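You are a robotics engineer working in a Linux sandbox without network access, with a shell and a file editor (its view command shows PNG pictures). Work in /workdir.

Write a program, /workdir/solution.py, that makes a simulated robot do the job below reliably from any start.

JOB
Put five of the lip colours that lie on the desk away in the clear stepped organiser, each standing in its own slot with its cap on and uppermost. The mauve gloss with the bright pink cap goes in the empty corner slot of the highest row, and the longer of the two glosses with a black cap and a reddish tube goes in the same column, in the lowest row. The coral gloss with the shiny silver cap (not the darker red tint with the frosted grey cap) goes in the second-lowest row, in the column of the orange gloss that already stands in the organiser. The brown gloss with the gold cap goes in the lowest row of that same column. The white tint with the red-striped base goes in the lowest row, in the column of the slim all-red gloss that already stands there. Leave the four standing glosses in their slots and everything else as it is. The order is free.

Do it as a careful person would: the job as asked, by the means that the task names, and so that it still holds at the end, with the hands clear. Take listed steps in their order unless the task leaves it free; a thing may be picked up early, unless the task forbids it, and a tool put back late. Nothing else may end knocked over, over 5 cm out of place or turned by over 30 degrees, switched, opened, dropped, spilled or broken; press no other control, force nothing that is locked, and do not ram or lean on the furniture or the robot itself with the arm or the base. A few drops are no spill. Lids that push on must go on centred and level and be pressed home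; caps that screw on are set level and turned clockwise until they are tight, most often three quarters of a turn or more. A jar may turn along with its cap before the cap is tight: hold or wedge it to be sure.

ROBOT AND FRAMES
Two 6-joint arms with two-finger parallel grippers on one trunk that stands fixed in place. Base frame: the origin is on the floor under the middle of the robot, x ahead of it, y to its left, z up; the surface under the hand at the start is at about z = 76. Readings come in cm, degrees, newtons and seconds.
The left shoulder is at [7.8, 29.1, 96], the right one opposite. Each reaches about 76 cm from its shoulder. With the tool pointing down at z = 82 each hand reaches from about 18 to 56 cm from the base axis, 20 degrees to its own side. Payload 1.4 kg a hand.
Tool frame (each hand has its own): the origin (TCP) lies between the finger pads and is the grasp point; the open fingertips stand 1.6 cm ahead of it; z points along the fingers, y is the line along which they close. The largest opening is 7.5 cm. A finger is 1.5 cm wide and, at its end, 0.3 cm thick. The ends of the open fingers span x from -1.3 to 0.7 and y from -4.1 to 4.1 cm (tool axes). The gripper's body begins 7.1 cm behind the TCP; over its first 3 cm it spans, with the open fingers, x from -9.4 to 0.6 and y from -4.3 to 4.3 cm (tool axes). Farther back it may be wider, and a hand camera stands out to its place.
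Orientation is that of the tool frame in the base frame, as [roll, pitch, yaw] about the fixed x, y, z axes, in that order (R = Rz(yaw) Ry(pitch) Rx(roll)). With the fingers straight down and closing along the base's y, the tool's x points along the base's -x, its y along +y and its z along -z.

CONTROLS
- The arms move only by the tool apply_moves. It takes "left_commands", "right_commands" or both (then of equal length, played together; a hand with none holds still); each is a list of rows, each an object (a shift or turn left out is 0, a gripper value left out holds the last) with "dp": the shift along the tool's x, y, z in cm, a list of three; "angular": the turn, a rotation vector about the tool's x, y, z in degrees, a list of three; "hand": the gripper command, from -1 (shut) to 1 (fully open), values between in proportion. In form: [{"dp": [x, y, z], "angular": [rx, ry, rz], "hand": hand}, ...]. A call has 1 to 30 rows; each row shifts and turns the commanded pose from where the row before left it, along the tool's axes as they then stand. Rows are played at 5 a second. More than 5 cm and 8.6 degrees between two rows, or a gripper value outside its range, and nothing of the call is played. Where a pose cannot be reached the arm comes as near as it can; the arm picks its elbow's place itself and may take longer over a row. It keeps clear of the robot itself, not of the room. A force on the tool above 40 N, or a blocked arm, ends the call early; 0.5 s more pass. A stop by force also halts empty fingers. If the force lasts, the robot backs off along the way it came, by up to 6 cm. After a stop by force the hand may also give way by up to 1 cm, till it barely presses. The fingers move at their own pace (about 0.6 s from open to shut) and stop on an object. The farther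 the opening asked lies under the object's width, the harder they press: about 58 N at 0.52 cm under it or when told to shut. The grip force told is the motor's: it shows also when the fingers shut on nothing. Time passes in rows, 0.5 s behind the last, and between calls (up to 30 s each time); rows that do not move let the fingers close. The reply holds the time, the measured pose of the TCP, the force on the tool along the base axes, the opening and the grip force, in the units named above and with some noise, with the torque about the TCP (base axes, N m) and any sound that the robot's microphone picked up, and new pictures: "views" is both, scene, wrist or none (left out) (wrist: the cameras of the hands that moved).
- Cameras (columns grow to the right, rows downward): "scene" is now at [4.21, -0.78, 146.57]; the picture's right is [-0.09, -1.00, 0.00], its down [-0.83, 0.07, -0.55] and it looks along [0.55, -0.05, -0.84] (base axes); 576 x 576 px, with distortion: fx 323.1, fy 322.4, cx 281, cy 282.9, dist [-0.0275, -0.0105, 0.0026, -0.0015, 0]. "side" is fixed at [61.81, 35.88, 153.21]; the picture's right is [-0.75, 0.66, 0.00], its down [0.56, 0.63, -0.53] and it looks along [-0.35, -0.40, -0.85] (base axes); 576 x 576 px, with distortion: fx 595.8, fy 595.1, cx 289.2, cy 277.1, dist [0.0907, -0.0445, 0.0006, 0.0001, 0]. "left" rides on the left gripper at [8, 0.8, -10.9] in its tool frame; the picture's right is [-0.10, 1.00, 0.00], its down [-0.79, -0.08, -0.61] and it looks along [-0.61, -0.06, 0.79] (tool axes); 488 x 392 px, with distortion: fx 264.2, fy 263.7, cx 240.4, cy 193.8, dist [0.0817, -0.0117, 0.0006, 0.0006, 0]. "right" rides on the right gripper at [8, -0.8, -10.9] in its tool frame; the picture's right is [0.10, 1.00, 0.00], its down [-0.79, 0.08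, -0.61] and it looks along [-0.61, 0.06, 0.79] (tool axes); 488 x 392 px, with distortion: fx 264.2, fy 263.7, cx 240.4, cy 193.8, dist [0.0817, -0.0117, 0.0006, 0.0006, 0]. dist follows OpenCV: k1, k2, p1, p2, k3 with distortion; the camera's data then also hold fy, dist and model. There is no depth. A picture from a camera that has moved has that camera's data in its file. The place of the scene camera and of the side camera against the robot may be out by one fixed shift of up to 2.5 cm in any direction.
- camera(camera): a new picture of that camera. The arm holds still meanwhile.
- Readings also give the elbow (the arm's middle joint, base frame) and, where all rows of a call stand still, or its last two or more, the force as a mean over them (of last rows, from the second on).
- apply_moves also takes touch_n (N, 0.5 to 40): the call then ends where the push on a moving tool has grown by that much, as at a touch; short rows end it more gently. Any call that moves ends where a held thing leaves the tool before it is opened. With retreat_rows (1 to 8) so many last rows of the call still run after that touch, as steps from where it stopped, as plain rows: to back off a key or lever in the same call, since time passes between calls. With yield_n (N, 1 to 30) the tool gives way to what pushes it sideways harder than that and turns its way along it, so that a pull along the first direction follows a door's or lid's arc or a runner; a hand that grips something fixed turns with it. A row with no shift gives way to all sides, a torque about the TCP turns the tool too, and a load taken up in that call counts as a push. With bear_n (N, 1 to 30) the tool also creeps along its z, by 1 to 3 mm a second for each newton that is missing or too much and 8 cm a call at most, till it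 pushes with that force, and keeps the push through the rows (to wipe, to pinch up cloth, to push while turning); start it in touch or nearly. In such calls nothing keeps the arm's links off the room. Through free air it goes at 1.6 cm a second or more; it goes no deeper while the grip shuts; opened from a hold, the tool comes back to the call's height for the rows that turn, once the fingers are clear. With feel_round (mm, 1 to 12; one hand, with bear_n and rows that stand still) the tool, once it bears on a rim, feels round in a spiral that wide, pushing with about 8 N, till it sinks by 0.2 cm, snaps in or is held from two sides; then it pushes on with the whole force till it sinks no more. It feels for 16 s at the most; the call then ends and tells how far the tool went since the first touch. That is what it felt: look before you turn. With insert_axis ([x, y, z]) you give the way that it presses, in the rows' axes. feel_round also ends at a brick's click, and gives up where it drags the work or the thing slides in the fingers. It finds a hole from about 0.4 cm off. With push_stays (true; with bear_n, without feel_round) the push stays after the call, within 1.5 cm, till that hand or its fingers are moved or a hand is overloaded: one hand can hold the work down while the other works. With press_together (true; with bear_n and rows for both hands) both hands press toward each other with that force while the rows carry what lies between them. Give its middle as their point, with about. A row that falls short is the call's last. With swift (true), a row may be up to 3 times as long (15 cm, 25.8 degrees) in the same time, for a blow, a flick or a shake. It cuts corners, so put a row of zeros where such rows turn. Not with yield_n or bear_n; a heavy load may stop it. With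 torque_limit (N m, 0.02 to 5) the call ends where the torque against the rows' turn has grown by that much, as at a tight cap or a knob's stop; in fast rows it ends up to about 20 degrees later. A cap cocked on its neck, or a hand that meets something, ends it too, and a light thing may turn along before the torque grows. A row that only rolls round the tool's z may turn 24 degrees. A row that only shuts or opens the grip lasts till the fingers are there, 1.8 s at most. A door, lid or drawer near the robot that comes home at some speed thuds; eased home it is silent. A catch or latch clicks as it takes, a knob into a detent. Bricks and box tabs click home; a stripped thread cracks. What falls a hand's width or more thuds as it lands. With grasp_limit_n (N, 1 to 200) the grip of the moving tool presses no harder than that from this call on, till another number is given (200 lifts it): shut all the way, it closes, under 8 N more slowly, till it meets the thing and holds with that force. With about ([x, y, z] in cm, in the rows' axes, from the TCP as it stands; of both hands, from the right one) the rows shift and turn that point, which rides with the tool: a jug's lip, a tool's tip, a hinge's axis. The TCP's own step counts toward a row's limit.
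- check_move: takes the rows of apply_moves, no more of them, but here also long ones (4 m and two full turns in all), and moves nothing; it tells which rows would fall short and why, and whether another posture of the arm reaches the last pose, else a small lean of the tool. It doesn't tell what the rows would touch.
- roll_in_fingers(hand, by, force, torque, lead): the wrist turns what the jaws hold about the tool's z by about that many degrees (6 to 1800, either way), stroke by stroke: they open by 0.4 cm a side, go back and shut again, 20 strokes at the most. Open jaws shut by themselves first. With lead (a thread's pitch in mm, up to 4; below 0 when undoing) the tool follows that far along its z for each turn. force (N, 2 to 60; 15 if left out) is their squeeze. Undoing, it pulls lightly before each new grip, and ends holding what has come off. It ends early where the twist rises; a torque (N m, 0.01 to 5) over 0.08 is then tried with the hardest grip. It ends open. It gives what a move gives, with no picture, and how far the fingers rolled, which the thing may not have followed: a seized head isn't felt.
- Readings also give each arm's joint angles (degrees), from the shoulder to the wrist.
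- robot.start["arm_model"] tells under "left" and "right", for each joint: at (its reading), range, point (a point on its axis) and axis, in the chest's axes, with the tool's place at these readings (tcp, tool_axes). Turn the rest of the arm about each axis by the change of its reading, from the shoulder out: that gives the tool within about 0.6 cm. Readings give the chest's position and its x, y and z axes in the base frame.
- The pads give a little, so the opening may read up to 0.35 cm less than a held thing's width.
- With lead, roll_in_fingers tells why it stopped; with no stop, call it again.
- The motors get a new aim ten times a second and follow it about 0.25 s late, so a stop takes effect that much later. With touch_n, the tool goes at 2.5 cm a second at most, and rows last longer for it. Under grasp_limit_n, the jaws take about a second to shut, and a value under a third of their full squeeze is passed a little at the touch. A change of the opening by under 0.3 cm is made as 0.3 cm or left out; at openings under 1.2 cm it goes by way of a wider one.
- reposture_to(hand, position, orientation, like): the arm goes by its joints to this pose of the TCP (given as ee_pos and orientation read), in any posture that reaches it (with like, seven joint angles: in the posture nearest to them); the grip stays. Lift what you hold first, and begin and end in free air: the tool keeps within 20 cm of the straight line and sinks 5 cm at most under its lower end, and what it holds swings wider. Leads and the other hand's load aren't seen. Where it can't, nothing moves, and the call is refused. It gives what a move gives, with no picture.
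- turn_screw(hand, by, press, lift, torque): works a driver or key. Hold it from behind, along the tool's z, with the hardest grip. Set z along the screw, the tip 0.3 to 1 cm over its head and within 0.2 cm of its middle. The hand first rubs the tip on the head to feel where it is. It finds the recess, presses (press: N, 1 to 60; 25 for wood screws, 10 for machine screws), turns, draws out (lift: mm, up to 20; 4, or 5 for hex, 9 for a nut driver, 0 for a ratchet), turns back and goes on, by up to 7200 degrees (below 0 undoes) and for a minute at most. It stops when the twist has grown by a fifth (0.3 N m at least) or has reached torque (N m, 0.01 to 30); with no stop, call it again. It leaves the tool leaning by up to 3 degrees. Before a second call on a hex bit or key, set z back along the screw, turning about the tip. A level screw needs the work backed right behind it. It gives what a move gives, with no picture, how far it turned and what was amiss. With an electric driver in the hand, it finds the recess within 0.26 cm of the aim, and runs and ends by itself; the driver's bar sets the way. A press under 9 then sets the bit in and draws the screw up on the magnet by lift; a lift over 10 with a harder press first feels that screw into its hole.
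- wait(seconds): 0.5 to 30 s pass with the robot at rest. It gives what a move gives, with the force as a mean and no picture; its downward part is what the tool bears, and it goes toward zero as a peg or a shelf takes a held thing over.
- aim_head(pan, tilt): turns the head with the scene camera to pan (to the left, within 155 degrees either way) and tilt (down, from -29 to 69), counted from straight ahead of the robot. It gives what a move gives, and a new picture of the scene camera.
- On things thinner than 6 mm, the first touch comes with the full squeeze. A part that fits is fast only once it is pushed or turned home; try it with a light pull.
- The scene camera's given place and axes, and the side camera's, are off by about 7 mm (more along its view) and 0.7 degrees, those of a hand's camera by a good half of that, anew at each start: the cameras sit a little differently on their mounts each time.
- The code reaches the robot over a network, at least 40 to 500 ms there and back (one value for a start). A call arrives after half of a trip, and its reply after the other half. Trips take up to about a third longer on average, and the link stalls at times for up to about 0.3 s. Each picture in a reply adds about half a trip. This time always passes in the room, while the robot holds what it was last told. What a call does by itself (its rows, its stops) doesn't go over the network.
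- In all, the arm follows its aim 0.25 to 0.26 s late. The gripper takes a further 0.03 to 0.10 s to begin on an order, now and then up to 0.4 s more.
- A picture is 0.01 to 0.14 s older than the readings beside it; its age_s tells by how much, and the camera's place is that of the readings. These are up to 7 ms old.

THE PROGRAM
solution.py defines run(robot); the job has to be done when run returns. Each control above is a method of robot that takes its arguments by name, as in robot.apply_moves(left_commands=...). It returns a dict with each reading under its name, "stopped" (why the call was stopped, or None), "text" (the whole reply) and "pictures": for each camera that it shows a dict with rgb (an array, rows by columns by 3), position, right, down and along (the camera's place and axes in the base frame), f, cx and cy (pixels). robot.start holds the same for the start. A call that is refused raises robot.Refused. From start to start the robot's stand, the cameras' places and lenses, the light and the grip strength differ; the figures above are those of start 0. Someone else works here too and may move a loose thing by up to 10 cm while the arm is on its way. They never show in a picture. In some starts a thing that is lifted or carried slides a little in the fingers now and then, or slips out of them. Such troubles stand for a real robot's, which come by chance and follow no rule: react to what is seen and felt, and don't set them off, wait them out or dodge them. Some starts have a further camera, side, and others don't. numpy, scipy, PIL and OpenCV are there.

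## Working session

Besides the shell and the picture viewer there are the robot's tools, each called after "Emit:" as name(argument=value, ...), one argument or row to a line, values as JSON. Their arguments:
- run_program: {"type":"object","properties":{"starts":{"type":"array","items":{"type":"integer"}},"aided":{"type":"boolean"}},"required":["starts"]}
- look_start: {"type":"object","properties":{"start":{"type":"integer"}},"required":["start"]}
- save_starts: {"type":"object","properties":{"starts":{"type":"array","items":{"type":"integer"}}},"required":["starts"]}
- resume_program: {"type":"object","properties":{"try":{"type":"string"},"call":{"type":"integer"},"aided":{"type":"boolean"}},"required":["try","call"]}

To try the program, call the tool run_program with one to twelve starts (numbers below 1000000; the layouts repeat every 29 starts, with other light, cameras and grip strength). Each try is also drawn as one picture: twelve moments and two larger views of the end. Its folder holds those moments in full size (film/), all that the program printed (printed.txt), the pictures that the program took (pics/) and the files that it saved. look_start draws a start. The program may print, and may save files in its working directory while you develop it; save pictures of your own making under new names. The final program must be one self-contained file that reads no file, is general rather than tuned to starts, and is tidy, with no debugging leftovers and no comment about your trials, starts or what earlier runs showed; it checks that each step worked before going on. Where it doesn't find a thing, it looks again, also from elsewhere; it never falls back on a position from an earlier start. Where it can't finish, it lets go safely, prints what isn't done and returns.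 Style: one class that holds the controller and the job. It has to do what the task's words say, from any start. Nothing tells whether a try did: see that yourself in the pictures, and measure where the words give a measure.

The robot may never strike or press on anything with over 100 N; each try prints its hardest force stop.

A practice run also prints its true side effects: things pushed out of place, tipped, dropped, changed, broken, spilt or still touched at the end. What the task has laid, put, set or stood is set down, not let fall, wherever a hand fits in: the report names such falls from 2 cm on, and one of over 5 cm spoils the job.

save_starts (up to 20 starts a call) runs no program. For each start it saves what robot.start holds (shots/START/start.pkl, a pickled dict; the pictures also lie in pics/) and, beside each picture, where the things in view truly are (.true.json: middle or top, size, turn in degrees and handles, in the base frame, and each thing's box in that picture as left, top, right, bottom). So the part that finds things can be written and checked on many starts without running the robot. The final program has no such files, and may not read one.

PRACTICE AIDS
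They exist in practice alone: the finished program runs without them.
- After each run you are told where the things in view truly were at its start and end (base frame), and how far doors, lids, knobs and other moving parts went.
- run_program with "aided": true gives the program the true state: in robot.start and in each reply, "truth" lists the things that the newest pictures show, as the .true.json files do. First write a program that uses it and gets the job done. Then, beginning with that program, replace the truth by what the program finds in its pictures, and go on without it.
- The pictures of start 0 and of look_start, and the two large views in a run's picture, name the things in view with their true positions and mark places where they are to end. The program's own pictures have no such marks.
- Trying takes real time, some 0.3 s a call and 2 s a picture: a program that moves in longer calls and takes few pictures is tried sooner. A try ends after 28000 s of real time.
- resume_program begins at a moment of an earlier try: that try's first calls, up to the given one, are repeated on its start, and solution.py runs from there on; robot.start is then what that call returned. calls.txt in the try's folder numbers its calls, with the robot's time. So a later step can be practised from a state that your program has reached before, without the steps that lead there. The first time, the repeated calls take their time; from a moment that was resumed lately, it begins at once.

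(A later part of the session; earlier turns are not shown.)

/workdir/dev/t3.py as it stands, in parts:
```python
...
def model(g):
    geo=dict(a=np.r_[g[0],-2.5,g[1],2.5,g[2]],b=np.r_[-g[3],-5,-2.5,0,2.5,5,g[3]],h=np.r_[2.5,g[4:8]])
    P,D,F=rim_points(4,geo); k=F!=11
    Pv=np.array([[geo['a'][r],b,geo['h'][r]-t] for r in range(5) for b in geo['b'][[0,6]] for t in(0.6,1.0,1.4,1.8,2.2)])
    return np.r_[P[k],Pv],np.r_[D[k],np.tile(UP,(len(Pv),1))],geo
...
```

```bash
cd /workdir
cat > dev/p1_geom.py <<'E'
"""Put five lip colours away, cap uppermost, in their slots of the clear stepped organiser.

Lengths are in cm and angles in radians unless a name or call says degrees.
A pose is a 4x4 matrix; a tube is the 2x3 array of its bottom and top points.
"""
import itertools
from collections import namedtuple

import cv2
import numpy as np
from numpy.lib.stride_tricks import sliding_window_view
from scipy.optimize import minimize

UP = np.array([0.0, 0.0, 1.0])
HANDS = ("left", "right")
SIDE = {"left": 1, "right": -1}
OTHER = {"left": "right", "right": "left"}

# A band is a stretch of a tube, counted from its bottom, with its tone against the desk:
# brightness, red over green, blue over green.
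Band = namedtuple("Band", "start end tone")
Gloss = namedtuple("Gloss", "name length radius grip body cap")
PINK = Gloss("mauve gloss with the pink cap", 12.45, 0.70, 6.6,
             Band(0.15, 9.1, (0.50, 0.19, 0.01)), Band(9.1, 12.45, (0.98, 0.29, 0.09)))
LONG_RED = Gloss("long gloss with the black cap", 10.05, 0.80, 7.1,
                 Band(0.55, 6.1, (0.62, 0.36, -0.03)), Band(6.1, 10.05, (0.22, 0.02, -0.04)))
CORAL = Gloss("coral gloss with the silver cap", 10.1, 0.75, 6.9,
              Band(0.65, 5.7, (0.68, 0.45, -0.07)), Band(5.7, 10.1, (1.00, 0.03, -0.04)))
BROWN = Gloss("brown gloss with the gold cap", 7.9, 0.82, 6.1,
              Band(0.15, 4.7, (0.37, 0.10, -0.09)), Band(4.7, 7.9, (0.58, 0.18, -0.46)))
WHITE = Gloss("white tint with the striped base", 7.7, 0.90, 5.9,
              Band(0.6, 3.1, (0.85, 0.45, -0.07)), Band(3.1, 7.7, (1.08, 0.01, -0.03)))
GLOSSES = (PINK, LONG_RED, CORAL, BROWN, WHITE)

# The organiser in its own frame: x from the lowest row to the highest, z up from the desk.
PITCH = 2.5
WALL_X = np.array([-5.04, -2.5, 0.0, 2.5, 5.05])
WALL_Y = PITCH * np.arange(3, -4, -1)
RIM_Z = np.array([2.5, 3.49, 4.51, 5.53, 6.26])
FLOOR_Z = np.array([0.3, 1.1, 1.9, 2.7])
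ROWS, COLUMNS = len(WALL_X) - 1, len(WALL_Y) - 1

# What the running estimate holds: joint offsets, the head camera's error (turn, shift),
# the organiser's x, y and yaw, and the desk's height.
OFFSETS = {"left": slice(0, 6), "right": slice(6, 12)}
HEAD, RACK, DESK, STATE_SIZE = slice(12, 18), slice(18, 21), 21, 22

Arm = namedtuple("Arm", "at limits points axes tool wrist links sign zero")
View = namedtuple("View", "rgb pose focal centre dist")


# ---------------------------------------------------------------- geometry

def unit(v):
    return v / np.maximum(np.linalg.norm(v, axis=-1, keepdims=True), 1e-12)


def rot(vector):
    return cv2.Rodrigues(np.asarray(vector, float))[0]


def rotvec(matrix):
    return cv2.Rodrigues(np.ascontiguousarray(matrix[:3, :3]))[0].ravel()


def heading(yaw):
    return np.array([np.cos(yaw), np.sin(yaw), 0.0])


def make_pose(axes, position):
    pose = np.eye(4)
    pose[:3, :3], pose[:3, 3] = axes, position
    return pose


def shift(vector):
    return make_pose(np.eye(3), vector)


def turn_about(vector, point):
    axes = rot(vector)
    return make_pose(axes, point - axes @ point)


def carry(pose, points):
    return np.asarray(points, float) @ pose[:3, :3].T + pose[:3, 3]


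def tool_axes(yaw, dip):
    """Fingers pointing along yaw and dip below level, closing level, camera underneath."""
    z = np.cos(dip) * heading(yaw) - np.sin(dip) * UP
    x = -np.sin(dip) * heading(yaw) - np.cos(dip) * UP
    return np.c_[x, np.cross(z, x), z]


def axis_of(tube):
    return unit(tube[1] - tube[0])


# ---------------------------------------------------------------- arm kinematics

def build_arm(model, chest):
    used = [i for i, (low, high) in enumerate(model["range"]) if high > low]
    points = carry(chest, np.array(model["point"])[used])
    axes = unit(np.array(model["axis"])[used]) @ chest[:3, :3].T
    tool = chest @ make_pose(rot(rotvec(np.array(model["tool_axes"]).T)), model["tcp"])
    wrist = points[5] + axes[5] * ((points[4] - points[5]) @ axes[5])
    links = np.linalg.norm(np.diff([*points[1:4], wrist], axis=0), axis=1)
    sign = np.sign([axes[0, 2], 1, 1, 1, axes[4] @ np.cross(tool[:3, 2], axes[1]), axes[5] @ tool[:3, 2]])
    arm = Arm(np.radians(model["at"])[used], np.radians(model["range"])[used], points, axes, tool,
              carry(np.linalg.inv(tool), wrist), links, sign, np.zeros(6))
    return arm._replace(zero=arm.at - inverse(arm, tool))


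def forward(arm, joints):
    pose = np.eye(4)
    for point, axis, angle in zip(arm.points, arm.axes, joints - arm.at):
        pose = pose @ turn_about(axis * angle, point)
    return pose @ arm.tool


def inverse(arm, pose):
    """Elbow-up joint angles for a tool pose; the elbow comes out straight if it is too far."""
    wrist = carry(pose, arm.wrist) - arm.points[0]
    yaw = np.arctan2(wrist[1], wrist[0])
    out, across = heading(yaw), heading(yaw + np.pi / 2)
    x, z = pose[:3, 0], pose[:3, 2]
    dip = np.arctan2(-z[2], z @ out)
    upper, fore, last = arm.links
    shoulder = arm.points[1] - arm.points[0]
    far = wrist @ out - np.hypot(*shoulder[:2]) - last * np.cos(dip)
    high = wrist[2] - shoulder[2] + last * np.sin(dip)
    bend = np.arccos(np.clip((far ** 2 + high ** 2 - upper ** 2 - fore ** 2) / (2 * upper * fore), -1, 1))
    lift = -np.arctan2(high, far) - np.arctan2(fore * np.sin(bend), upper + fore * np.cos(bend))
    level = -np.sin(dip) * out - np.cos(dip) * UP
    roll = np.arctan2(x @ np.cross(z, level), x @ level)
    side = np.arcsin(np.clip(z @ across, -1, 1))
    return arm.zero + arm.sign * np.array([yaw, lift, bend, dip - lift - bend, side, roll])


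def room_left(arm, joints):
    """Degrees to the nearest joint limit or to an almost straight elbow."""
    stretch = joints[2] - arm.zero[2] - np.radians(14)
    return np.degrees(min(stretch, *(joints - arm.limits[:, 0]), *(arm.limits[:, 1] - joints)))


# ---------------------------------------------------------------- cameras

def view_of(picture):
    axes = rot(rotvec(np.c_[picture["right"], picture["down"], picture["along"]]))
    return View(np.asarray(picture["rgb"], np.float32), make_pose(axes, picture["position"]),
                np.array([picture["f"], picture.get("fy", picture["f"])]),
                np.array([picture["cx"], picture["cy"]]), np.array(picture.get("dist", np.zeros(5))))


def distort(view, flat):
    x, y = flat[..., 0], flat[..., 1]
    k1, k2, p1, p2, k3 = view.dist
    r2 = np.minimum(x * x + y * y, 2.5)
    gain = 1 + r2 * (k1 + r2 * (k2 + r2 * k3))
    return np.stack([x * gain + 2 * p1 * x * y + p2 * (r2 + 2 * x * x),
                     y * gain + 2 * p2 * x * y + p1 * (r2 + 2 * y * y)], -1)


def project(view, points):
    local = (points - view.pose[:3, 3]) @ view.pose[:3, :3]
    return distort(view, local[..., :2] / np.maximum(local[..., 2:], 0.1)) * view.focal + view.centre


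def rays(view, pixels):
    seen = (np.asarray(pixels, float) - view.centre) / view.focal
    flat = seen.copy()
    for _ in range(8):
        flat += seen - distort(view, flat)
    return unit(np.concatenate([flat, np.ones_like(flat[..., :1])], -1)) @ view.pose[:3, :3].T


def in_picture(view, pixels, margin=3):
    return ((pixels > margin) & (pixels < np.array(view.rgb.shape[1::-1]) - 1 - margin)).all(-1)


def sample(image, pixels):
    """The image between its pixels; zero outside it."""
    flat = np.asarray(pixels, np.float32).reshape(-1, 2)
    width = min(len(flat), 4096)
    rows = np.pad(flat, ((0, -len(flat) % width), (0, 0))).reshape(-1, width, 2)
    values = cv2.remap(image, rows, None, cv2.INTER_LINEAR).reshape(-1, *image.shape[2:])
    return values[:len(flat)].reshape(pixels.shape[:-1] + image.shape[2:])


def blur(image, sigma):
    return cv2.GaussianBlur(image, (0, 0), sigma)


def jacobian(function, x, step=1e-4):
    value = function(x)
    return value, np.stack([(function(x + step * e) - value) / step for e in np.eye(len(x))], -1)


def find_fingertip(view, expected, half=45, zoom=4):
    """Pixel of the point of the dark blade that reaches up into the picture near the expected pixel."""
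    left, top = np.round(expected).astype(int) - half
    window = blur(view.rgb.mean(2), 0.7)[top:top + 3 * half, left:left + 2 * half]
    window = cv2.resize(window, None, fx=zoom, fy=zoom, interpolation=cv2.INTER_CUBIC)
    level = (np.percentile(window[-30 * zoom:], 15) + np.percentile(window[:50 * zoom], 60)) / 2
    _, labels, stats, _ = cv2.connectedComponentsWithStats((window < level).astype(np.uint8))
    blade = labels == 1 + stats[1:, cv2.CC_STAT_AREA].argmax()
    row = blade.any(1).argmax()
    column = np.nonzero(blade[row:row + 10])[1].mean()
    return np.array([left, top]) + (np.array([column, row]) + 0.5) / zoom - 0.5
E
cat > dev/p2_rack.py <<'E'


# ---------------------------------------------------------------- seeing the organiser

def rim_model():
    """Points along the organiser's bright edges, their directions, and which of them are real.

    The others continue the grid by one slot all round, where nothing should be seen.
    """
    xs = np.r_[WALL_X[0] - PITCH, WALL_X, WALL_X[-1] + PITCH]
    ys = np.r_[WALL_Y[0] + PITCH, WALL_Y, WALL_Y[-1] - PITCH]
    zs = np.r_[2 * RIM_Z[0] - RIM_Z[1], RIM_Z, RIM_Z[-1] + 1]
    edges = []
    for i, j in itertools.product(range(len(xs)), range(len(ys))):
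        corner = np.array([xs[i], ys[j], zs[i]])
        on_row, on_column = 0 < i <= len(WALL_X), 0 < j <= len(WALL_Y)
        if on_column and i <= len(WALL_X):
            edges.append((corner, [xs[i + 1], ys[j], zs[i + 1]], 0 < i <= ROWS))
        if 0 < i <= ROWS and j <= len(WALL_Y):
            edges.append((corner, [xs[i], ys[j + 1], zs[i]], 0 < j <= COLUMNS))
        if on_row and j in (1, len(WALL_Y)):
            edges.append((corner, corner - 2.5 * UP, True))
    starts, ends, real = (np.array(part) for part in zip(*edges))
    points = starts[:, None] + np.array([0.25, 0.5, 0.75])[:, None] * (ends - starts)[:, None]
    return points.reshape(-1, 3), unit(ends - starts).repeat(3, 0), real.repeat(3)


RIM_POINTS, RIM_DIRECTIONS, RIM_REAL = rim_model()
RIM_MIDDLE = RIM_POINTS[RIM_REAL].mean(0)


def slot_floor(row, column):
    return np.array([WALL_X[row:row + 2].mean(), WALL_Y[column:column + 2].mean(), FLOOR_Z[row]])


def curvature(view):
    """Second derivatives of the picture's brightness, in which thin bright lines stand out."""
    grey = blur(np.log(view.rgb.mean(2) + 20), 1.1)
    return -np.dstack([cv2.Sobel(grey, -1, 2, 0, ksize=1), cv2.Sobel(grey, -1, 1, 1, ksize=1) / 4,
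                       cv2.Sobel(grey, -1, 0, 2, ksize=1)]) / 0.016


def rim_pixels(view, which=RIM_REAL):
    """Pixels and line normals of the rim points, for a view placed in the organiser's frame."""
    pixels = project(view, RIM_POINTS[which])
    along = unit(project(view, RIM_POINTS[which] + 0.1 * RIM_DIRECTIONS[which]) - pixels)
    return pixels, along[:, ::-1] * [-1, 1]


def line_strength(curves, pixels, normals):
    along = normals[..., ::-1] * [-1, 1]
    mean = sum(sample(curves, pixels + step * along) for step in (-2, 0, 2)) / 3
    nx, ny = normals[..., 0], normals[..., 1]
    return mean[..., 0] * nx * nx + 2 * mean[..., 1] * nx * ny + mean[..., 2] * ny * ny


def nearest_rims(view, curves, reach):
    """For each rim point the pixel of the bright line nearby, the line's normal and a weight."""
    pixels, normals = rim_pixels(view)
    steps = np.arange(-reach, reach + 0.1, 0.5)
    strength = line_strength(curves, pixels[:, None] + steps[:, None] * normals[:, None], normals[:, None])
    strength = np.minimum(strength, 3 + 0.1 * strength) * np.exp(-0.25 * (steps / reach) ** 2)
    best = np.clip(strength.argmax(1), 1, len(steps) - 2)
    before, peak, after = (strength[np.arange(len(best)), best + k] for k in (-1, 0, 1))
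    offset = steps[best] + np.clip(0.25 * (before - after) / np.minimum(before - 2 * peak + after, -1e-6), -0.5, 0.5)
    return pixels + offset[:, None] * normals, normals, np.clip(peak, 0, 1) * in_picture(view, pixels)


def rim_misses(view, found):
    pixels, normals, _ = found
    return ((project(view, RIM_POINTS[RIM_REAL]) - pixels) * normals).sum(1)


def fit_rims(view, curves, reaches, spread=(0.1, 2.0)):
    """Move the view, by about spread (turn, shift), until the rims lie on the picture's lines."""
    def moved(x):
        return view._replace(pose=view.pose @ make_pose(rot(x[:3]), x[3:]))

    x, stiffness = np.zeros(6), np.repeat(spread, 3) ** -2.0
    for reach in reaches:
        found = nearest_rims(moved(x), curves, reach)
        for _ in range(3):
            miss, slope = jacobian(lambda x: rim_misses(moved(x), found), x)
            weight = found[2] / (1 + (4 * miss / reach) ** 2)
            x = x - np.linalg.solve(slope.T @ (slope * weight[:, None]) + np.diag(stiffness),
                                    slope.T @ (weight * miss) + stiffness * x)
    return moved(x)


def rim_evidence(view, curves):
    """Evidence that the organiser is where this view puts it, and the share of its visible rims that show."""
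    pixels, normals = rim_pixels(view, slice(None))
    shown = np.clip(line_strength(curves, pixels, normals), -1, 1).reshape(-1, 3).mean(1)
    grey = view.rgb.mean(2)
    visible = in_picture(view, pixels) & (sample(grey, pixels) > 0.45 * np.percentile(grey, 75))
    visible, real = visible.reshape(-1, 3).all(1), RIM_REAL[::3]
    inside, outside = shown[visible & real], shown[visible & ~real]
    evidence = (inside - 0.3).sum() - np.maximum(outside - 0.3, 0).sum()
    return evidence / real.sum(), inside.sum() / max(len(inside), 4)


def search_rims(views, curves, window, keep=10):
    """The best fit of the rims that starts from any of these guesses at one picture's view."""
    across, skew = (curves[..., 0] - curves[..., 2]) / 2, curves[..., 1]
    size = np.hypot(across, skew) + 1e-6
    strength = np.clip((curves[..., 0] + curves[..., 2]) / 2 + size, 0, 1) * np.minimum(size, 0.5)
    lines = blur(np.dstack([across, skew]) * (strength / size)[..., None], 1.2)
    lines = np.pad(lines, ((window,) * 2, (window,) * 2, (0, 0)))
    windows = sliding_window_view(lines, (2 * window + 1,) * 2, (0, 1))[..., ::2, ::2]
    guesses = []
    for view in views:
        pixels, normals = rim_pixels(view)
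        seen = in_picture(view, pixels)
        (u, v), (nx, ny) = np.round(pixels[seen]).astype(int).T, normals[seen].T
        weights = np.c_[nx * nx - ny * ny, 2 * nx * ny].astype(np.float32)
        match = np.tensordot(weights, windows[v, u], 2)
        offset = 2 * np.array(np.unravel_index(match.argmax(), match.shape))[::-1] - window
        guesses.append((match.max(), project(view, RIM_MIDDLE) + offset, view))
    guesses.sort(key=lambda guess: -guess[0])
    fits, tried = [], []
    for _, middle, view in guesses:
        if len(tried) < keep and all(np.linalg.norm(middle - other) > 4 for other in tried):
            tried.append(middle)
            eye = view.pose[:3, 3]
            aimed = turn_about(np.cross(rays(view, middle), unit(RIM_MIDDLE - eye)), eye) @ view.pose
            fits.append(fit_rims(view._replace(pose=aimed), curves, (5, 4, 3, 2, 2)))
    best = max(fits, key=lambda view: rim_evidence(view, curves))
    for _ in range(4):
        steps = [(PITCH * i, PITCH * j, i) for i in (-1, 0, 1) for j in (-1, 0, 1) if i or j]
        fits = [fit_rims(best._replace(pose=shift(step) @ best.pose), curves, (3, 2, 2)) for step in steps]
        rival = max(fits, key=lambda view: rim_evidence(view, curves))
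        if rim_evidence(rival, curves) <= rim_evidence(best, curves):
            break
        best = rival
    return best
E
cat > dev/t10.py <<'E'
import sys,pickle,time,json
exec(open('dev/p1_geom.py').read()+open('dev/p2_rack.py').read())
from scipy.optimize import least_squares
np.set_printoptions(precision=2,suppress=True,linewidth=250)
SHIFT=[(0,0),(5,-5),(5,5),(10,0),(5,0)]
def rack_true(st): return make_pose(rot([0,0,np.radians(-1.2)]),np.r_[np.array([59.7,1.37])+SHIFT[st%29%5],76.])
def rpy(a):
    r,p,y=np.radians(a); return rot([0,0,y])@rot([0,p,0])@rot([r,0,0])
def readpose(r,h): return make_pose(rpy(r[h+'_orientation']),r[h+'_ee_pos'])
def mount(v,tool,opening):
    nom=np.linalg.inv(tool)@v.pose; o=opening/2+.2; tips=np.array([[.62,-o,1.55],[.62,o,1.55]]); w=v._replace(pose=nom)
    px=np.array([find_fingertip(w,u) for u in project(w,tips)])
    r=least_squares(lambda t:(project(w._replace(pose=shift(t)@nom),tips)-px).ravel(),np.zeros(3))
    return shift(r.x)@nom,r.x,np.abs(r.fun).max()
if __name__=='__main__':
  rng=np.random.default_rng(0); out={}
  for st in range(4):
    L=pickle.load(open(f'runs/004_start{st}/log.pkl','rb')); d=pickle.load(open(f'shots/{st}/start.pkl','rb')); inv=np.linalg.inv(rack_true(st))
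    v=view_of(L[0]['pictures']['scene']); cu=curvature(v); t=time.time()
    views=[v._replace(pose=np.linalg.inv(make_pose(rot([0,0,np.radians(a)]),[x,y,76]))@v.pose) for x in range(38,85,7) for y in range(-35,36,7) for a in range(-30,31,3)]
    w=search_rims(views,cu,14); print(st,'head',np.round(rim_evidence(w,cu),2),np.abs(project(w,RIM_MIDDLE)-project(v._replace(pose=inv@v.pose),RIM_MIDDLE)),(v.pose@np.linalg.inv(w.pose))[:3,3],'%.1fs'%(time.time()-t))
    for h in HANDS:
        arm=build_arm(d['arm_model'][h],shift(d['chest position']))
        l=[l for l in L if l['cam']==h and l['tag']=='park'][0]
        M,tt,e=mount(view_of(l['pictures'][h]),readpose(l['read'],h),l['read'][h+'_opening'])
        obs=[]; txt=''
        for i,l in enumerate(L):
            if l['cam']!=h or l['tag'] not in('org','hover'): continue
            v=view_of(l['pictures'][h]); cu=curvature(v); tool=readpose(l['read'],h); t=time.time()
            views=[v._replace(pose=inv@tool@make_pose(rot(rng.normal(size=3)*.055),rng.normal(size=3)*.8)@M) for _ in range(800)]
            w=search_rims(views,cu,24); ev=rim_evidence(w,cu)
            riv=max(rim_evidence(fit_rims(w._replace(pose=shift(s)@w.pose),cu,(3,2,2)),cu)[0] for s in((2.5,0,1),(-2.5,0,-1),(0,2.5,0),(0,-2.5,0)))
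            txt+=' %.2f/%.2f(%.2f)'%(ev[0],riv,ev[1]); obs.append((inverse(arm,tool),w.pose,ev))
        out[st,h]=(arm,M,obs); print('  ',h,'mount',tt,'%.1f'%e,txt,'%.1fs'%(time.time()-t))
  pickle.dump({k:(tuple(a),M,o) for k,(a,M,o) in out.items()},open('dev/obs.pkl','wb'))
E
python3 dev/t10.py
cat > dev/t11.py <<'E'
import sys; sys.path.insert(0,'dev')
from t10 import *
O=pickle.load(open('dev/obs.pkl','rb'))
for (st,h),(a,M,obs) in O.items():
    arm=Arm(*a); inv=np.linalg.inv(rack_true(st))
    for mode in (0,1):
        def true(x,q):
            r=forward(arm,q)[:3,3]-arm.points[0]; g=np.hypot(*r[:2])/50
            return forward(arm,q+x[:6]+mode*np.array([0,x[6]*g,x[7]*g,0,0,0]))
        def res(x):
            o=[]
            for q,T,ev in obs:
                C=inv@true(x,q)@M@make_pose(rot(x[8:11]),x[11:14])
                o.append(np.r_[(carry(np.linalg.inv(C),RIM_MIDDLE)-carry(np.linalg.inv(T),RIM_MIDDLE))/.1,np.degrees(rotvec(np.linalg.inv(C)@T))/.3])
            return np.r_[np.concatenate(o),x/np.r_[[.1]*8,[.007]*3,[.1]*3]]
        r=least_squares(res,np.zeros(14),loss='soft_l1'); e=r.fun[:-14].reshape(-1,6)*([.1]*3+[.3]*3)
        q0=inverse(arm,make_pose(tool_axes(0,np.pi/2),[35,SIDE[h]*12,79]))
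        print(st,h[0],mode,'rms',np.sqrt((e**2).mean(0)),'off',np.degrees(r.x[:8]),'tcp err pick',true(r.x,q0)[:3,3]-forward(arm,q0)[:3,3],'hover',true(r.x,obs[-2][0])[:3,3]-forward(arm,obs[-2][0])[:3,3])
E
python3 dev/t11.py
```

```text
0 head [0.44 0.79] [4.61 8.18] [57.17  0.18 75.54] 1.1s
   left mount [ 0.46  0.24 -0.53] 0.2  0.51/0.36(0.82) 0.52/0.39(0.85) 0.52/0.42(0.83) 0.53/0.40(0.86) 0.51/0.39(0.86) 0.49/0.40(0.81) 0.53/0.39(0.86) 0.50/0.41(0.84) 0.46/0.42(0.80) 0.55/0.42(0.85) 1.1s
   right mount [-0.51  0.16  0.79] 0.2  0.57/0.43(0.90) 0.53/0.41(0.86) 0.59/0.41(0.90) 0.62/0.44(0.97) 0.59/0.43(0.96) 0.58/0.41(0.90) 0.51/0.38(0.82) 0.55/0.42(0.90) 0.55/0.43(0.87) 0.57/0.41(0.88) 1.2s
1 head [0.37 0.76] [ 3.13 14.51] [67.98 -4.3  78.33] 1.5s
   left mount [-0.    0.05  0.26] 0.3  0.56/0.42(0.87) 0.55/0.43(0.87) 0.51/0.42(0.87) 0.50/0.41(0.80) 0.43/0.31(0.89) 0.48/0.44(0.82) 0.55/0.42(0.85) 1.5s
   right mount [-0.44 -0.31 -0.51] 0.7  0.55/0.43(0.88) 0.53/0.41(0.86) 0.61/0.42(0.92) 0.59/0.45(0.96) 0.56/0.40(0.97) 0.59/0.41(0.92) 0.51/0.37(0.81) 0.57/0.41(0.93) 0.50/0.40(0.82) 0.60/0.41(0.91) 1.3s
2 head [0.4 0.8] [3.5  7.22] [65.99  5.41 77.5 ] 1.1s
   left mount [-0.59 -0.63  0.83] 0.2  0.28/0.26(0.70) 0.31/0.27(0.75) 0.54/0.41(0.88) 0.47/0.42(0.84) 0.33/0.30(0.86) 0.53/0.40(0.84) 0.56/0.43(0.90) 0.30/0.24(0.81) 0.42/0.34(0.81) 0.53/0.39(0.88) 1.5s
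   right mount [ 0.33 -0.19  0.72] 0.1  0.52/0.40(0.83) 0.56/0.42(0.88) 0.60/0.42(0.96) 0.55/0.42(0.91) 0.55/0.42(0.88) 0.59/0.41(0.90) 1.5s
3 head [0.38 0.77] [5.02 2.68] [69.99  2.95 74.29] 1.8s
   left mount [ 0.02 -0.21  0.77] 0.1  0.57/0.42(0.88) 0.53/0.45(0.85) 0.49/0.38(0.81) 0.50/0.43(0.84) 0.50/0.43(0.82) 0.56/0.42(0.86) 1.1s
   right mount [ 0.64  0.27 -0.77] 0.4  0.50/0.38(0.85) 0.58/0.42(0.89) 0.62/0.47(0.95) 0.59/0.44(0.93) 0.59/0.47(0.91) 0.60/0.41(0.90) 1.3s
0 l 0 rms [0.1  0.12 0.08 0.4  0.33 0.14] off [ 0.2  -0.03  0.71 -0.69  0.64 -2.37  0.    0.  ] tcp err pick [-0.13  0.33 -0.26] hover [-0.11  0.25 -0.23]
0 l 1 rms [0.11 0.11 0.06 0.39 0.33 0.13] off [ 0.22 -2.61  2.87 -0.74  0.67 -2.38  2.46 -2.02] tcp err pick [-0.34  0.44  0.01] hover [-0.1   0.24 -0.26]
0 r 0 rms [0.1  0.15 0.06 0.39 0.23 0.18] off [ 0.16  0.58 -0.17  0.4   0.66 -3.92  0.   -0.  ] tcp err pick [-0.15 -0.49 -0.26] hover [ 0.   -0.38 -0.51]
0 r 1 rms [0.1  0.14 0.05 0.38 0.23 0.17] off [ 0.21 -2.32  1.41  0.36  0.75 -3.91  2.65 -1.4 ] tcp err pick [-0.22 -0.53  0.16] hover [-0.02 -0.37 -0.52]
1 l 0 rms [0.1  0.12 0.09 0.2  0.37 0.22] off [ 0.44 -0.69  1.13 -0.68  1.56  2.21 -0.    0.  ] tcp err pick [-0.16  0.14 -0.05] hover [-0.29 -0.04  0.14]
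1 l 1 rms [0.1  0.09 0.06 0.18 0.38 0.24] off [ 0.46 -2.37  4.93 -0.67  1.6   2.2   1.63 -3.35] tcp err pick [-0.92  0.55 -0.17] hover [-0.24 -0.08  0.01]
1 r 0 rms [0.11 0.31 0.08 0.32 0.28 0.12] off [-0.39 -0.51  1.33 -0.8  -0.67 -0.56  0.    0.  ] tcp err pick [-0.33 -0.26 -0.13] hover [-0.27 -0.35 -0.17]
1 r 1 rms [0.1  0.31 0.07 0.31 0.28 0.12] off [-0.38 -2.01  3.27 -0.82 -0.66 -0.57  1.37 -1.74] tcp err pick [-0.63 -0.41 -0.04] hover [-0.26 -0.34 -0.19]
2 l 0 rms [0.5  1.49 0.61 2.14 0.3  1.  ] off [ 0.46 -6.06  8.91 -8.4  -0.28  3.   -0.    0.  ] tcp err pick [-0.85 -0.17  0.25] hover [-1.56 -0.31  2.23]
2 l 1 rms [0.5  1.48 0.61 2.13 0.3  0.99] off [ 0.47  0.64  3.27 -8.35 -0.28  3.   -6.17  5.15] tcp err pick [-0.23 -0.52 -0.45] hover [-1.63 -0.3   2.33]
2 r 0 rms [0.14 0.41 0.15 0.66 0.23 0.46] off [ 0.45 -2.54  4.46 -3.7   2.96  6.24 -0.    0.  ] tcp err pick [-0.33 -0.39 -0.23] hover [-0.54 -0.23  0.69]
2 r 1 rms [0.13 0.37 0.14 0.61 0.23 0.46] off [ 0.51 -0.51  4.72 -3.64  3.25  6.41 -1.61 -0.31] tcp err pick [-0.61 -0.59 -0.76] hover [-0.52 -0.22  0.71]
3 l 0 rms [0.1  0.08 0.09 0.11 0.25 0.15] off [-0.13  0.61 -0.33  1.06 -0.24 -3.5   0.    0.  ] tcp err pick [-0.34  0.47 -0.16] hover [-0.14  0.42 -0.72]
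3 l 1 rms [0.1  0.07 0.07 0.12 0.25 0.15] off [-0.11 -1.62  1.59  0.94 -0.16 -3.53  1.77 -1.45] tcp err pick [-0.57  0.6   0.13] hover [-0.14  0.42 -0.75]
3 r 0 rms [0.15 1.08 0.5  1.65 0.26 0.44] off [-0.43 -4.88  8.62 -7.62 -0.14 -0.24  0.    0.  ] tcp err pick [-0.98 -0.78 -0.3 ] hover [-0.66 -0.78  1.35]
3 r 1 rms [0.15 1.08 0.49 1.66 0.25 0.39] off [-0.46 -7.6   9.7  -8.07 -0.12 -0.26  1.91 -0.3 ] tcp err pick [-0.97 -0.8   0.18] hover [-0.78 -0.88  1.3 ]
```

```bash
cd /workdir; ls; ls dev; cat dev/p1_geom.py
```

```text
dev
pics
runs
shots
solution.py
start0
viz
base.py
e1.py
e2.py
fits.pkl
kin.py
mont.py
obs.pkl
p1_geom.py
p2_rack.py
sheet.py
summ.py
t1.py
t10.py
t11.py
t2.py
t3.py
t4.py
t5.py
t6.py
t7.py
t8.py
t9.py
vis.py
"""Put five lip colours away, cap uppermost, in their slots of the clear stepped organiser.

Lengths are in cm and angles in radians unless a name or call says degrees.
A pose is a 4x4 matrix; a tube is the 2x3 array of its bottom and top points.
"""
import itertools
from collections import namedtuple

import cv2
import numpy as np
from numpy.lib.stride_tricks import sliding_window_view
from scipy.optimize import minimize

UP = np.array([0.0, 0.0, 1.0])
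HANDS = ("left", "right")
SIDE = {"left": 1, "right": -1}
OTHER = {"left": "right", "right": "left"}

# A band is a stretch of a tube, counted from its bottom, with its tone against the desk:
# brightness, red over green, blue over green.
Band = namedtuple("Band", "start end tone")
Gloss = namedtuple("Gloss", "name length radius grip body cap")
PINK = Gloss("mauve gloss with the pink cap", 12.45, 0.70, 6.6,
             Band(0.15, 9.1, (0.50, 0.19, 0.01)), Band(9.1, 12.45, (0.98, 0.29, 0.09)))
LONG_RED = Gloss("long gloss with the black cap", 10.05, 0.80, 7.1,
                 Band(0.55, 6.1, (0.62, 0.36, -0.03)), Band(6.1, 10.05, (0.22, 0.02, -0.04)))
CORAL = Gloss("coral gloss with the silver cap", 10.1, 0.75, 6.9,
              Band(0.65, 5.7, (0.68, 0.45, -0.07)), Band(5.7, 10.1, (1.00, 0.03, -0.04)))
BROWN = Gloss("brown gloss with the gold cap", 7.9, 0.82, 6.1,
              Band(0.15, 4.7, (0.37, 0.10, -0.09)), Band(4.7, 7.9, (0.58, 0.18, -0.46)))
WHITE = Gloss("white tint with the striped base", 7.7, 0.90, 5.9,
              Band(0.6, 3.1, (0.85, 0.45, -0.07)), Band(3.1, 7.7, (1.08, 0.01, -0.03)))
GLOSSES = (PINK, LONG_RED, CORAL, BROWN, WHITE)

# The organiser in its own frame: x from the lowest row to the highest, z up from the desk.
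PITCH = 2.5
WALL_X = np.array([-5.04, -2.5, 0.0, 2.5, 5.05])
WALL_Y = PITCH * np.arange(3, -4, -1)
RIM_Z = np.array([2.5, 3.49, 4.51, 5.53, 6.26])
FLOOR_Z = np.array([0.3, 1.1, 1.9, 2.7])
ROWS, COLUMNS = len(WALL_X) - 1, len(WALL_Y) - 1

# What the running estimate holds: joint offsets, the head camera's error (turn, shift),
# the organiser's x, y and yaw, and the desk's height.
OFFSETS = {"left": slice(0, 6), "right": slice(6, 12)}
HEAD, RACK, DESK, STATE_SIZE = slice(12, 18), slice(18, 21), 21, 22

Arm = namedtuple("Arm", "at limits points axes tool wrist links sign zero")
View = namedtuple("View", "rgb pose focal centre dist")


# ---------------------------------------------------------------- geometry

def unit(v):
    return v / np.maximum(np.linalg.norm(v, axis=-1, keepdims=True), 1e-12)


def rot(vector):
    return cv2.Rodrigues(np.asarray(vector, float))[0]


def rotvec(matrix):
    return cv2.Rodrigues(np.ascontiguousarray(matrix[:3, :3]))[0].ravel()


def heading(yaw):
    return np.array([np.cos(yaw), np.sin(yaw), 0.0])


def make_pose(axes, position):
    pose = np.eye(4)
    pose[:3, :3], pose[:3, 3] = axes, position
    return pose


def shift(vector):
    return make_pose(np.eye(3), vector)


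def turn_about(vector, point):
    axes = rot(vector)
    return make_pose(axes, point - axes @ point)


def carry(pose, points):
    return np.asarray(points, float) @ pose[:3, :3].T + pose[:3, 3]


def tool_axes(yaw, dip):
    """Fingers pointing along yaw and dip below level, closing level, camera underneath."""
    z = np.cos(dip) * heading(yaw) - np.sin(dip) * UP
    x = -np.sin(dip) * heading(yaw) - np.cos(dip) * UP
    return np.c_[x, np.cross(z, x), z]


def axis_of(tube):
    return unit(tube[1] - tube[0])


# ---------------------------------------------------------------- arm kinematics

def build_arm(model, chest):
    used = [i for i, (low, high) in enumerate(model["range"]) if high > low]
    points = carry(chest, np.array(model["point"])[used])
    axes = unit(np.array(model["axis"])[used]) @ chest[:3, :3].T
    tool = chest @ make_pose(rot(rotvec(np.array(model["tool_axes"]).T)), model["tcp"])
    wrist = points[5] + axes[5] * ((points[4] - points[5]) @ axes[5])
    links = np.linalg.norm(np.diff([*points[1:4], wrist], axis=0), axis=1)
    sign = np.sign([axes[0, 2], 1, 1, 1, axes[4] @ np.cross(tool[:3, 2], axes[1]), axes[5] @ tool[:3, 2]])
    arm = Arm(np.radians(model["at"])[used], np.radians(model["range"])[used], points, axes, tool,
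              carry(np.linalg.inv(tool), wrist), links, sign, np.zeros(6))
    return arm._replace(zero=arm.at - inverse(arm, tool))


def forward(arm, joints):
    pose = np.eye(4)
    for point, axis, angle in zip(arm.points, arm.axes, joints - arm.at):
        pose = pose @ turn_about(axis * angle, point)
    return pose @ arm.tool


def inverse(arm, pose):
    """Elbow-up joint angles for a tool pose; the elbow comes out straight if it is too far."""
    wrist = carry(pose, arm.wrist) - arm.points[0]
    yaw = np.arctan2(wrist[1], wrist[0])
    out, across = heading(yaw), heading(yaw + np.pi / 2)
    x, z = pose[:3, 0], pose[:3, 2]
    dip = np.arctan2(-z[2], z @ out)
    upper, fore, last = arm.links
    shoulder = arm.points[1] - arm.points[0]
    far = wrist @ out - np.hypot(*shoulder[:2]) - last * np.cos(dip)
    high = wrist[2] - shoulder[2] + last * np.sin(dip)
    bend = np.arccos(np.clip((far ** 2 + high ** 2 - upper ** 2 - fore ** 2) / (2 * upper * fore), -1, 1))
    lift = -np.arctan2(high, far) - np.arctan2(fore * np.sin(bend), upper + fore * np.cos(bend))
    level = -np.sin(dip) * out - np.cos(dip) * UP
    roll = np.arctan2(x @ np.cross(z, level), x @ level)
    side = np.arcsin(np.clip(z @ across, -1, 1))
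    return arm.zero + arm.sign * np.array([yaw, lift, bend, dip - lift - bend, side, roll])


def room_left(arm, joints):
    """Degrees to the nearest joint limit or to an almost straight elbow."""
    stretch = joints[2] - arm.zero[2] - np.radians(14)
    return np.degrees(min(stretch, *(joints - arm.limits[:, 0]), *(arm.limits[:, 1] - joints)))


# ---------------------------------------------------------------- cameras

def view_of(picture):
    axes = rot(rotvec(np.c_[picture["right"], picture["down"], picture["along"]]))
    return View(np.asarray(picture["rgb"], np.float32), make_pose(axes, picture["position"]),
                np.array([picture["f"], picture.get("fy", picture["f"])]),
                np.array([picture["cx"], picture["cy"]]), np.array(picture.get("dist", np.zeros(5))))


def distort(view, flat):
    x, y = flat[..., 0], flat[..., 1]
    k1, k2, p1, p2, k3 = view.dist
    r2 = np.minimum(x * x + y * y, 2.5)
    gain = 1 + r2 * (k1 + r2 * (k2 + r2 * k3))
    return np.stack([x * gain + 2 * p1 * x * y + p2 * (r2 + 2 * x * x),
                     y * gain + 2 * p2 * x * y + p1 * (r2 + 2 * y * y)], -1)


def project(view, points):
    local = (points - view.pose[:3, 3]) @ view.pose[:3, :3]
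    return distort(view, local[..., :2] / np.maximum(local[..., 2:], 0.1)) * view.focal + view.centre


def rays(view, pixels):
    seen = (np.asarray(pixels, float) - view.centre) / view.focal
    flat = seen.copy()
    for _ in range(8):
        flat += seen - distort(view, flat)
    return unit(np.concatenate([flat, np.ones_like(flat[..., :1])], -1)) @ view.pose[:3, :3].T


def in_picture(view, pixels, margin=3):
    return ((pixels > margin) & (pixels < np.array(view.rgb.shape[1::-1]) - 1 - margin)).all(-1)


def sample(image, pixels):
    """The image between its pixels; zero outside it."""
    flat = np.asarray(pixels, np.float32).reshape(-1, 2)
    width = min(len(flat), 4096)
    rows = np.pad(flat, ((0, -len(flat) % width), (0, 0))).reshape(-1, width, 2)
    values = cv2.remap(image, rows, None, cv2.INTER_LINEAR).reshape(-1, *image.shape[2:])
    return values[:len(flat)].reshape(pixels.shape[:-1] + image.shape[2:])


def blur(image, sigma):
    return cv2.GaussianBlur(image, (0, 0), sigma)


def jacobian(function, x, step=1e-4):
    value = function(x)
    return value, np.stack([(function(x + step * e) - value) / step for e in np.eye(len(x))], -1)


def find_fingertip(view, expected, half=45, zoom=4):
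    """Pixel of the point of the dark blade that reaches up into the picture near the expected pixel."""
    left, top = np.round(expected).astype(int) - half
    window = blur(view.rgb.mean(2), 0.7)[top:top + 3 * half, left:left + 2 * half]
    window = cv2.resize(window, None, fx=zoom, fy=zoom, interpolation=cv2.INTER_CUBIC)
    level = (np.percentile(window[-30 * zoom:], 15) + np.percentile(window[:50 * zoom], 60)) / 2
    _, labels, stats, _ = cv2.connectedComponentsWithStats((window < level).astype(np.uint8))
    blade = labels == 1 + stats[1:, cv2.CC_STAT_AREA].argmax()
    row = blade.any(1).argmax()
    column = np.nonzero(blade[row:row + 10])[1].mean()
    return np.array([left, top]) + (np.array([column, row]) + 0.5) / zoom - 0.5
```

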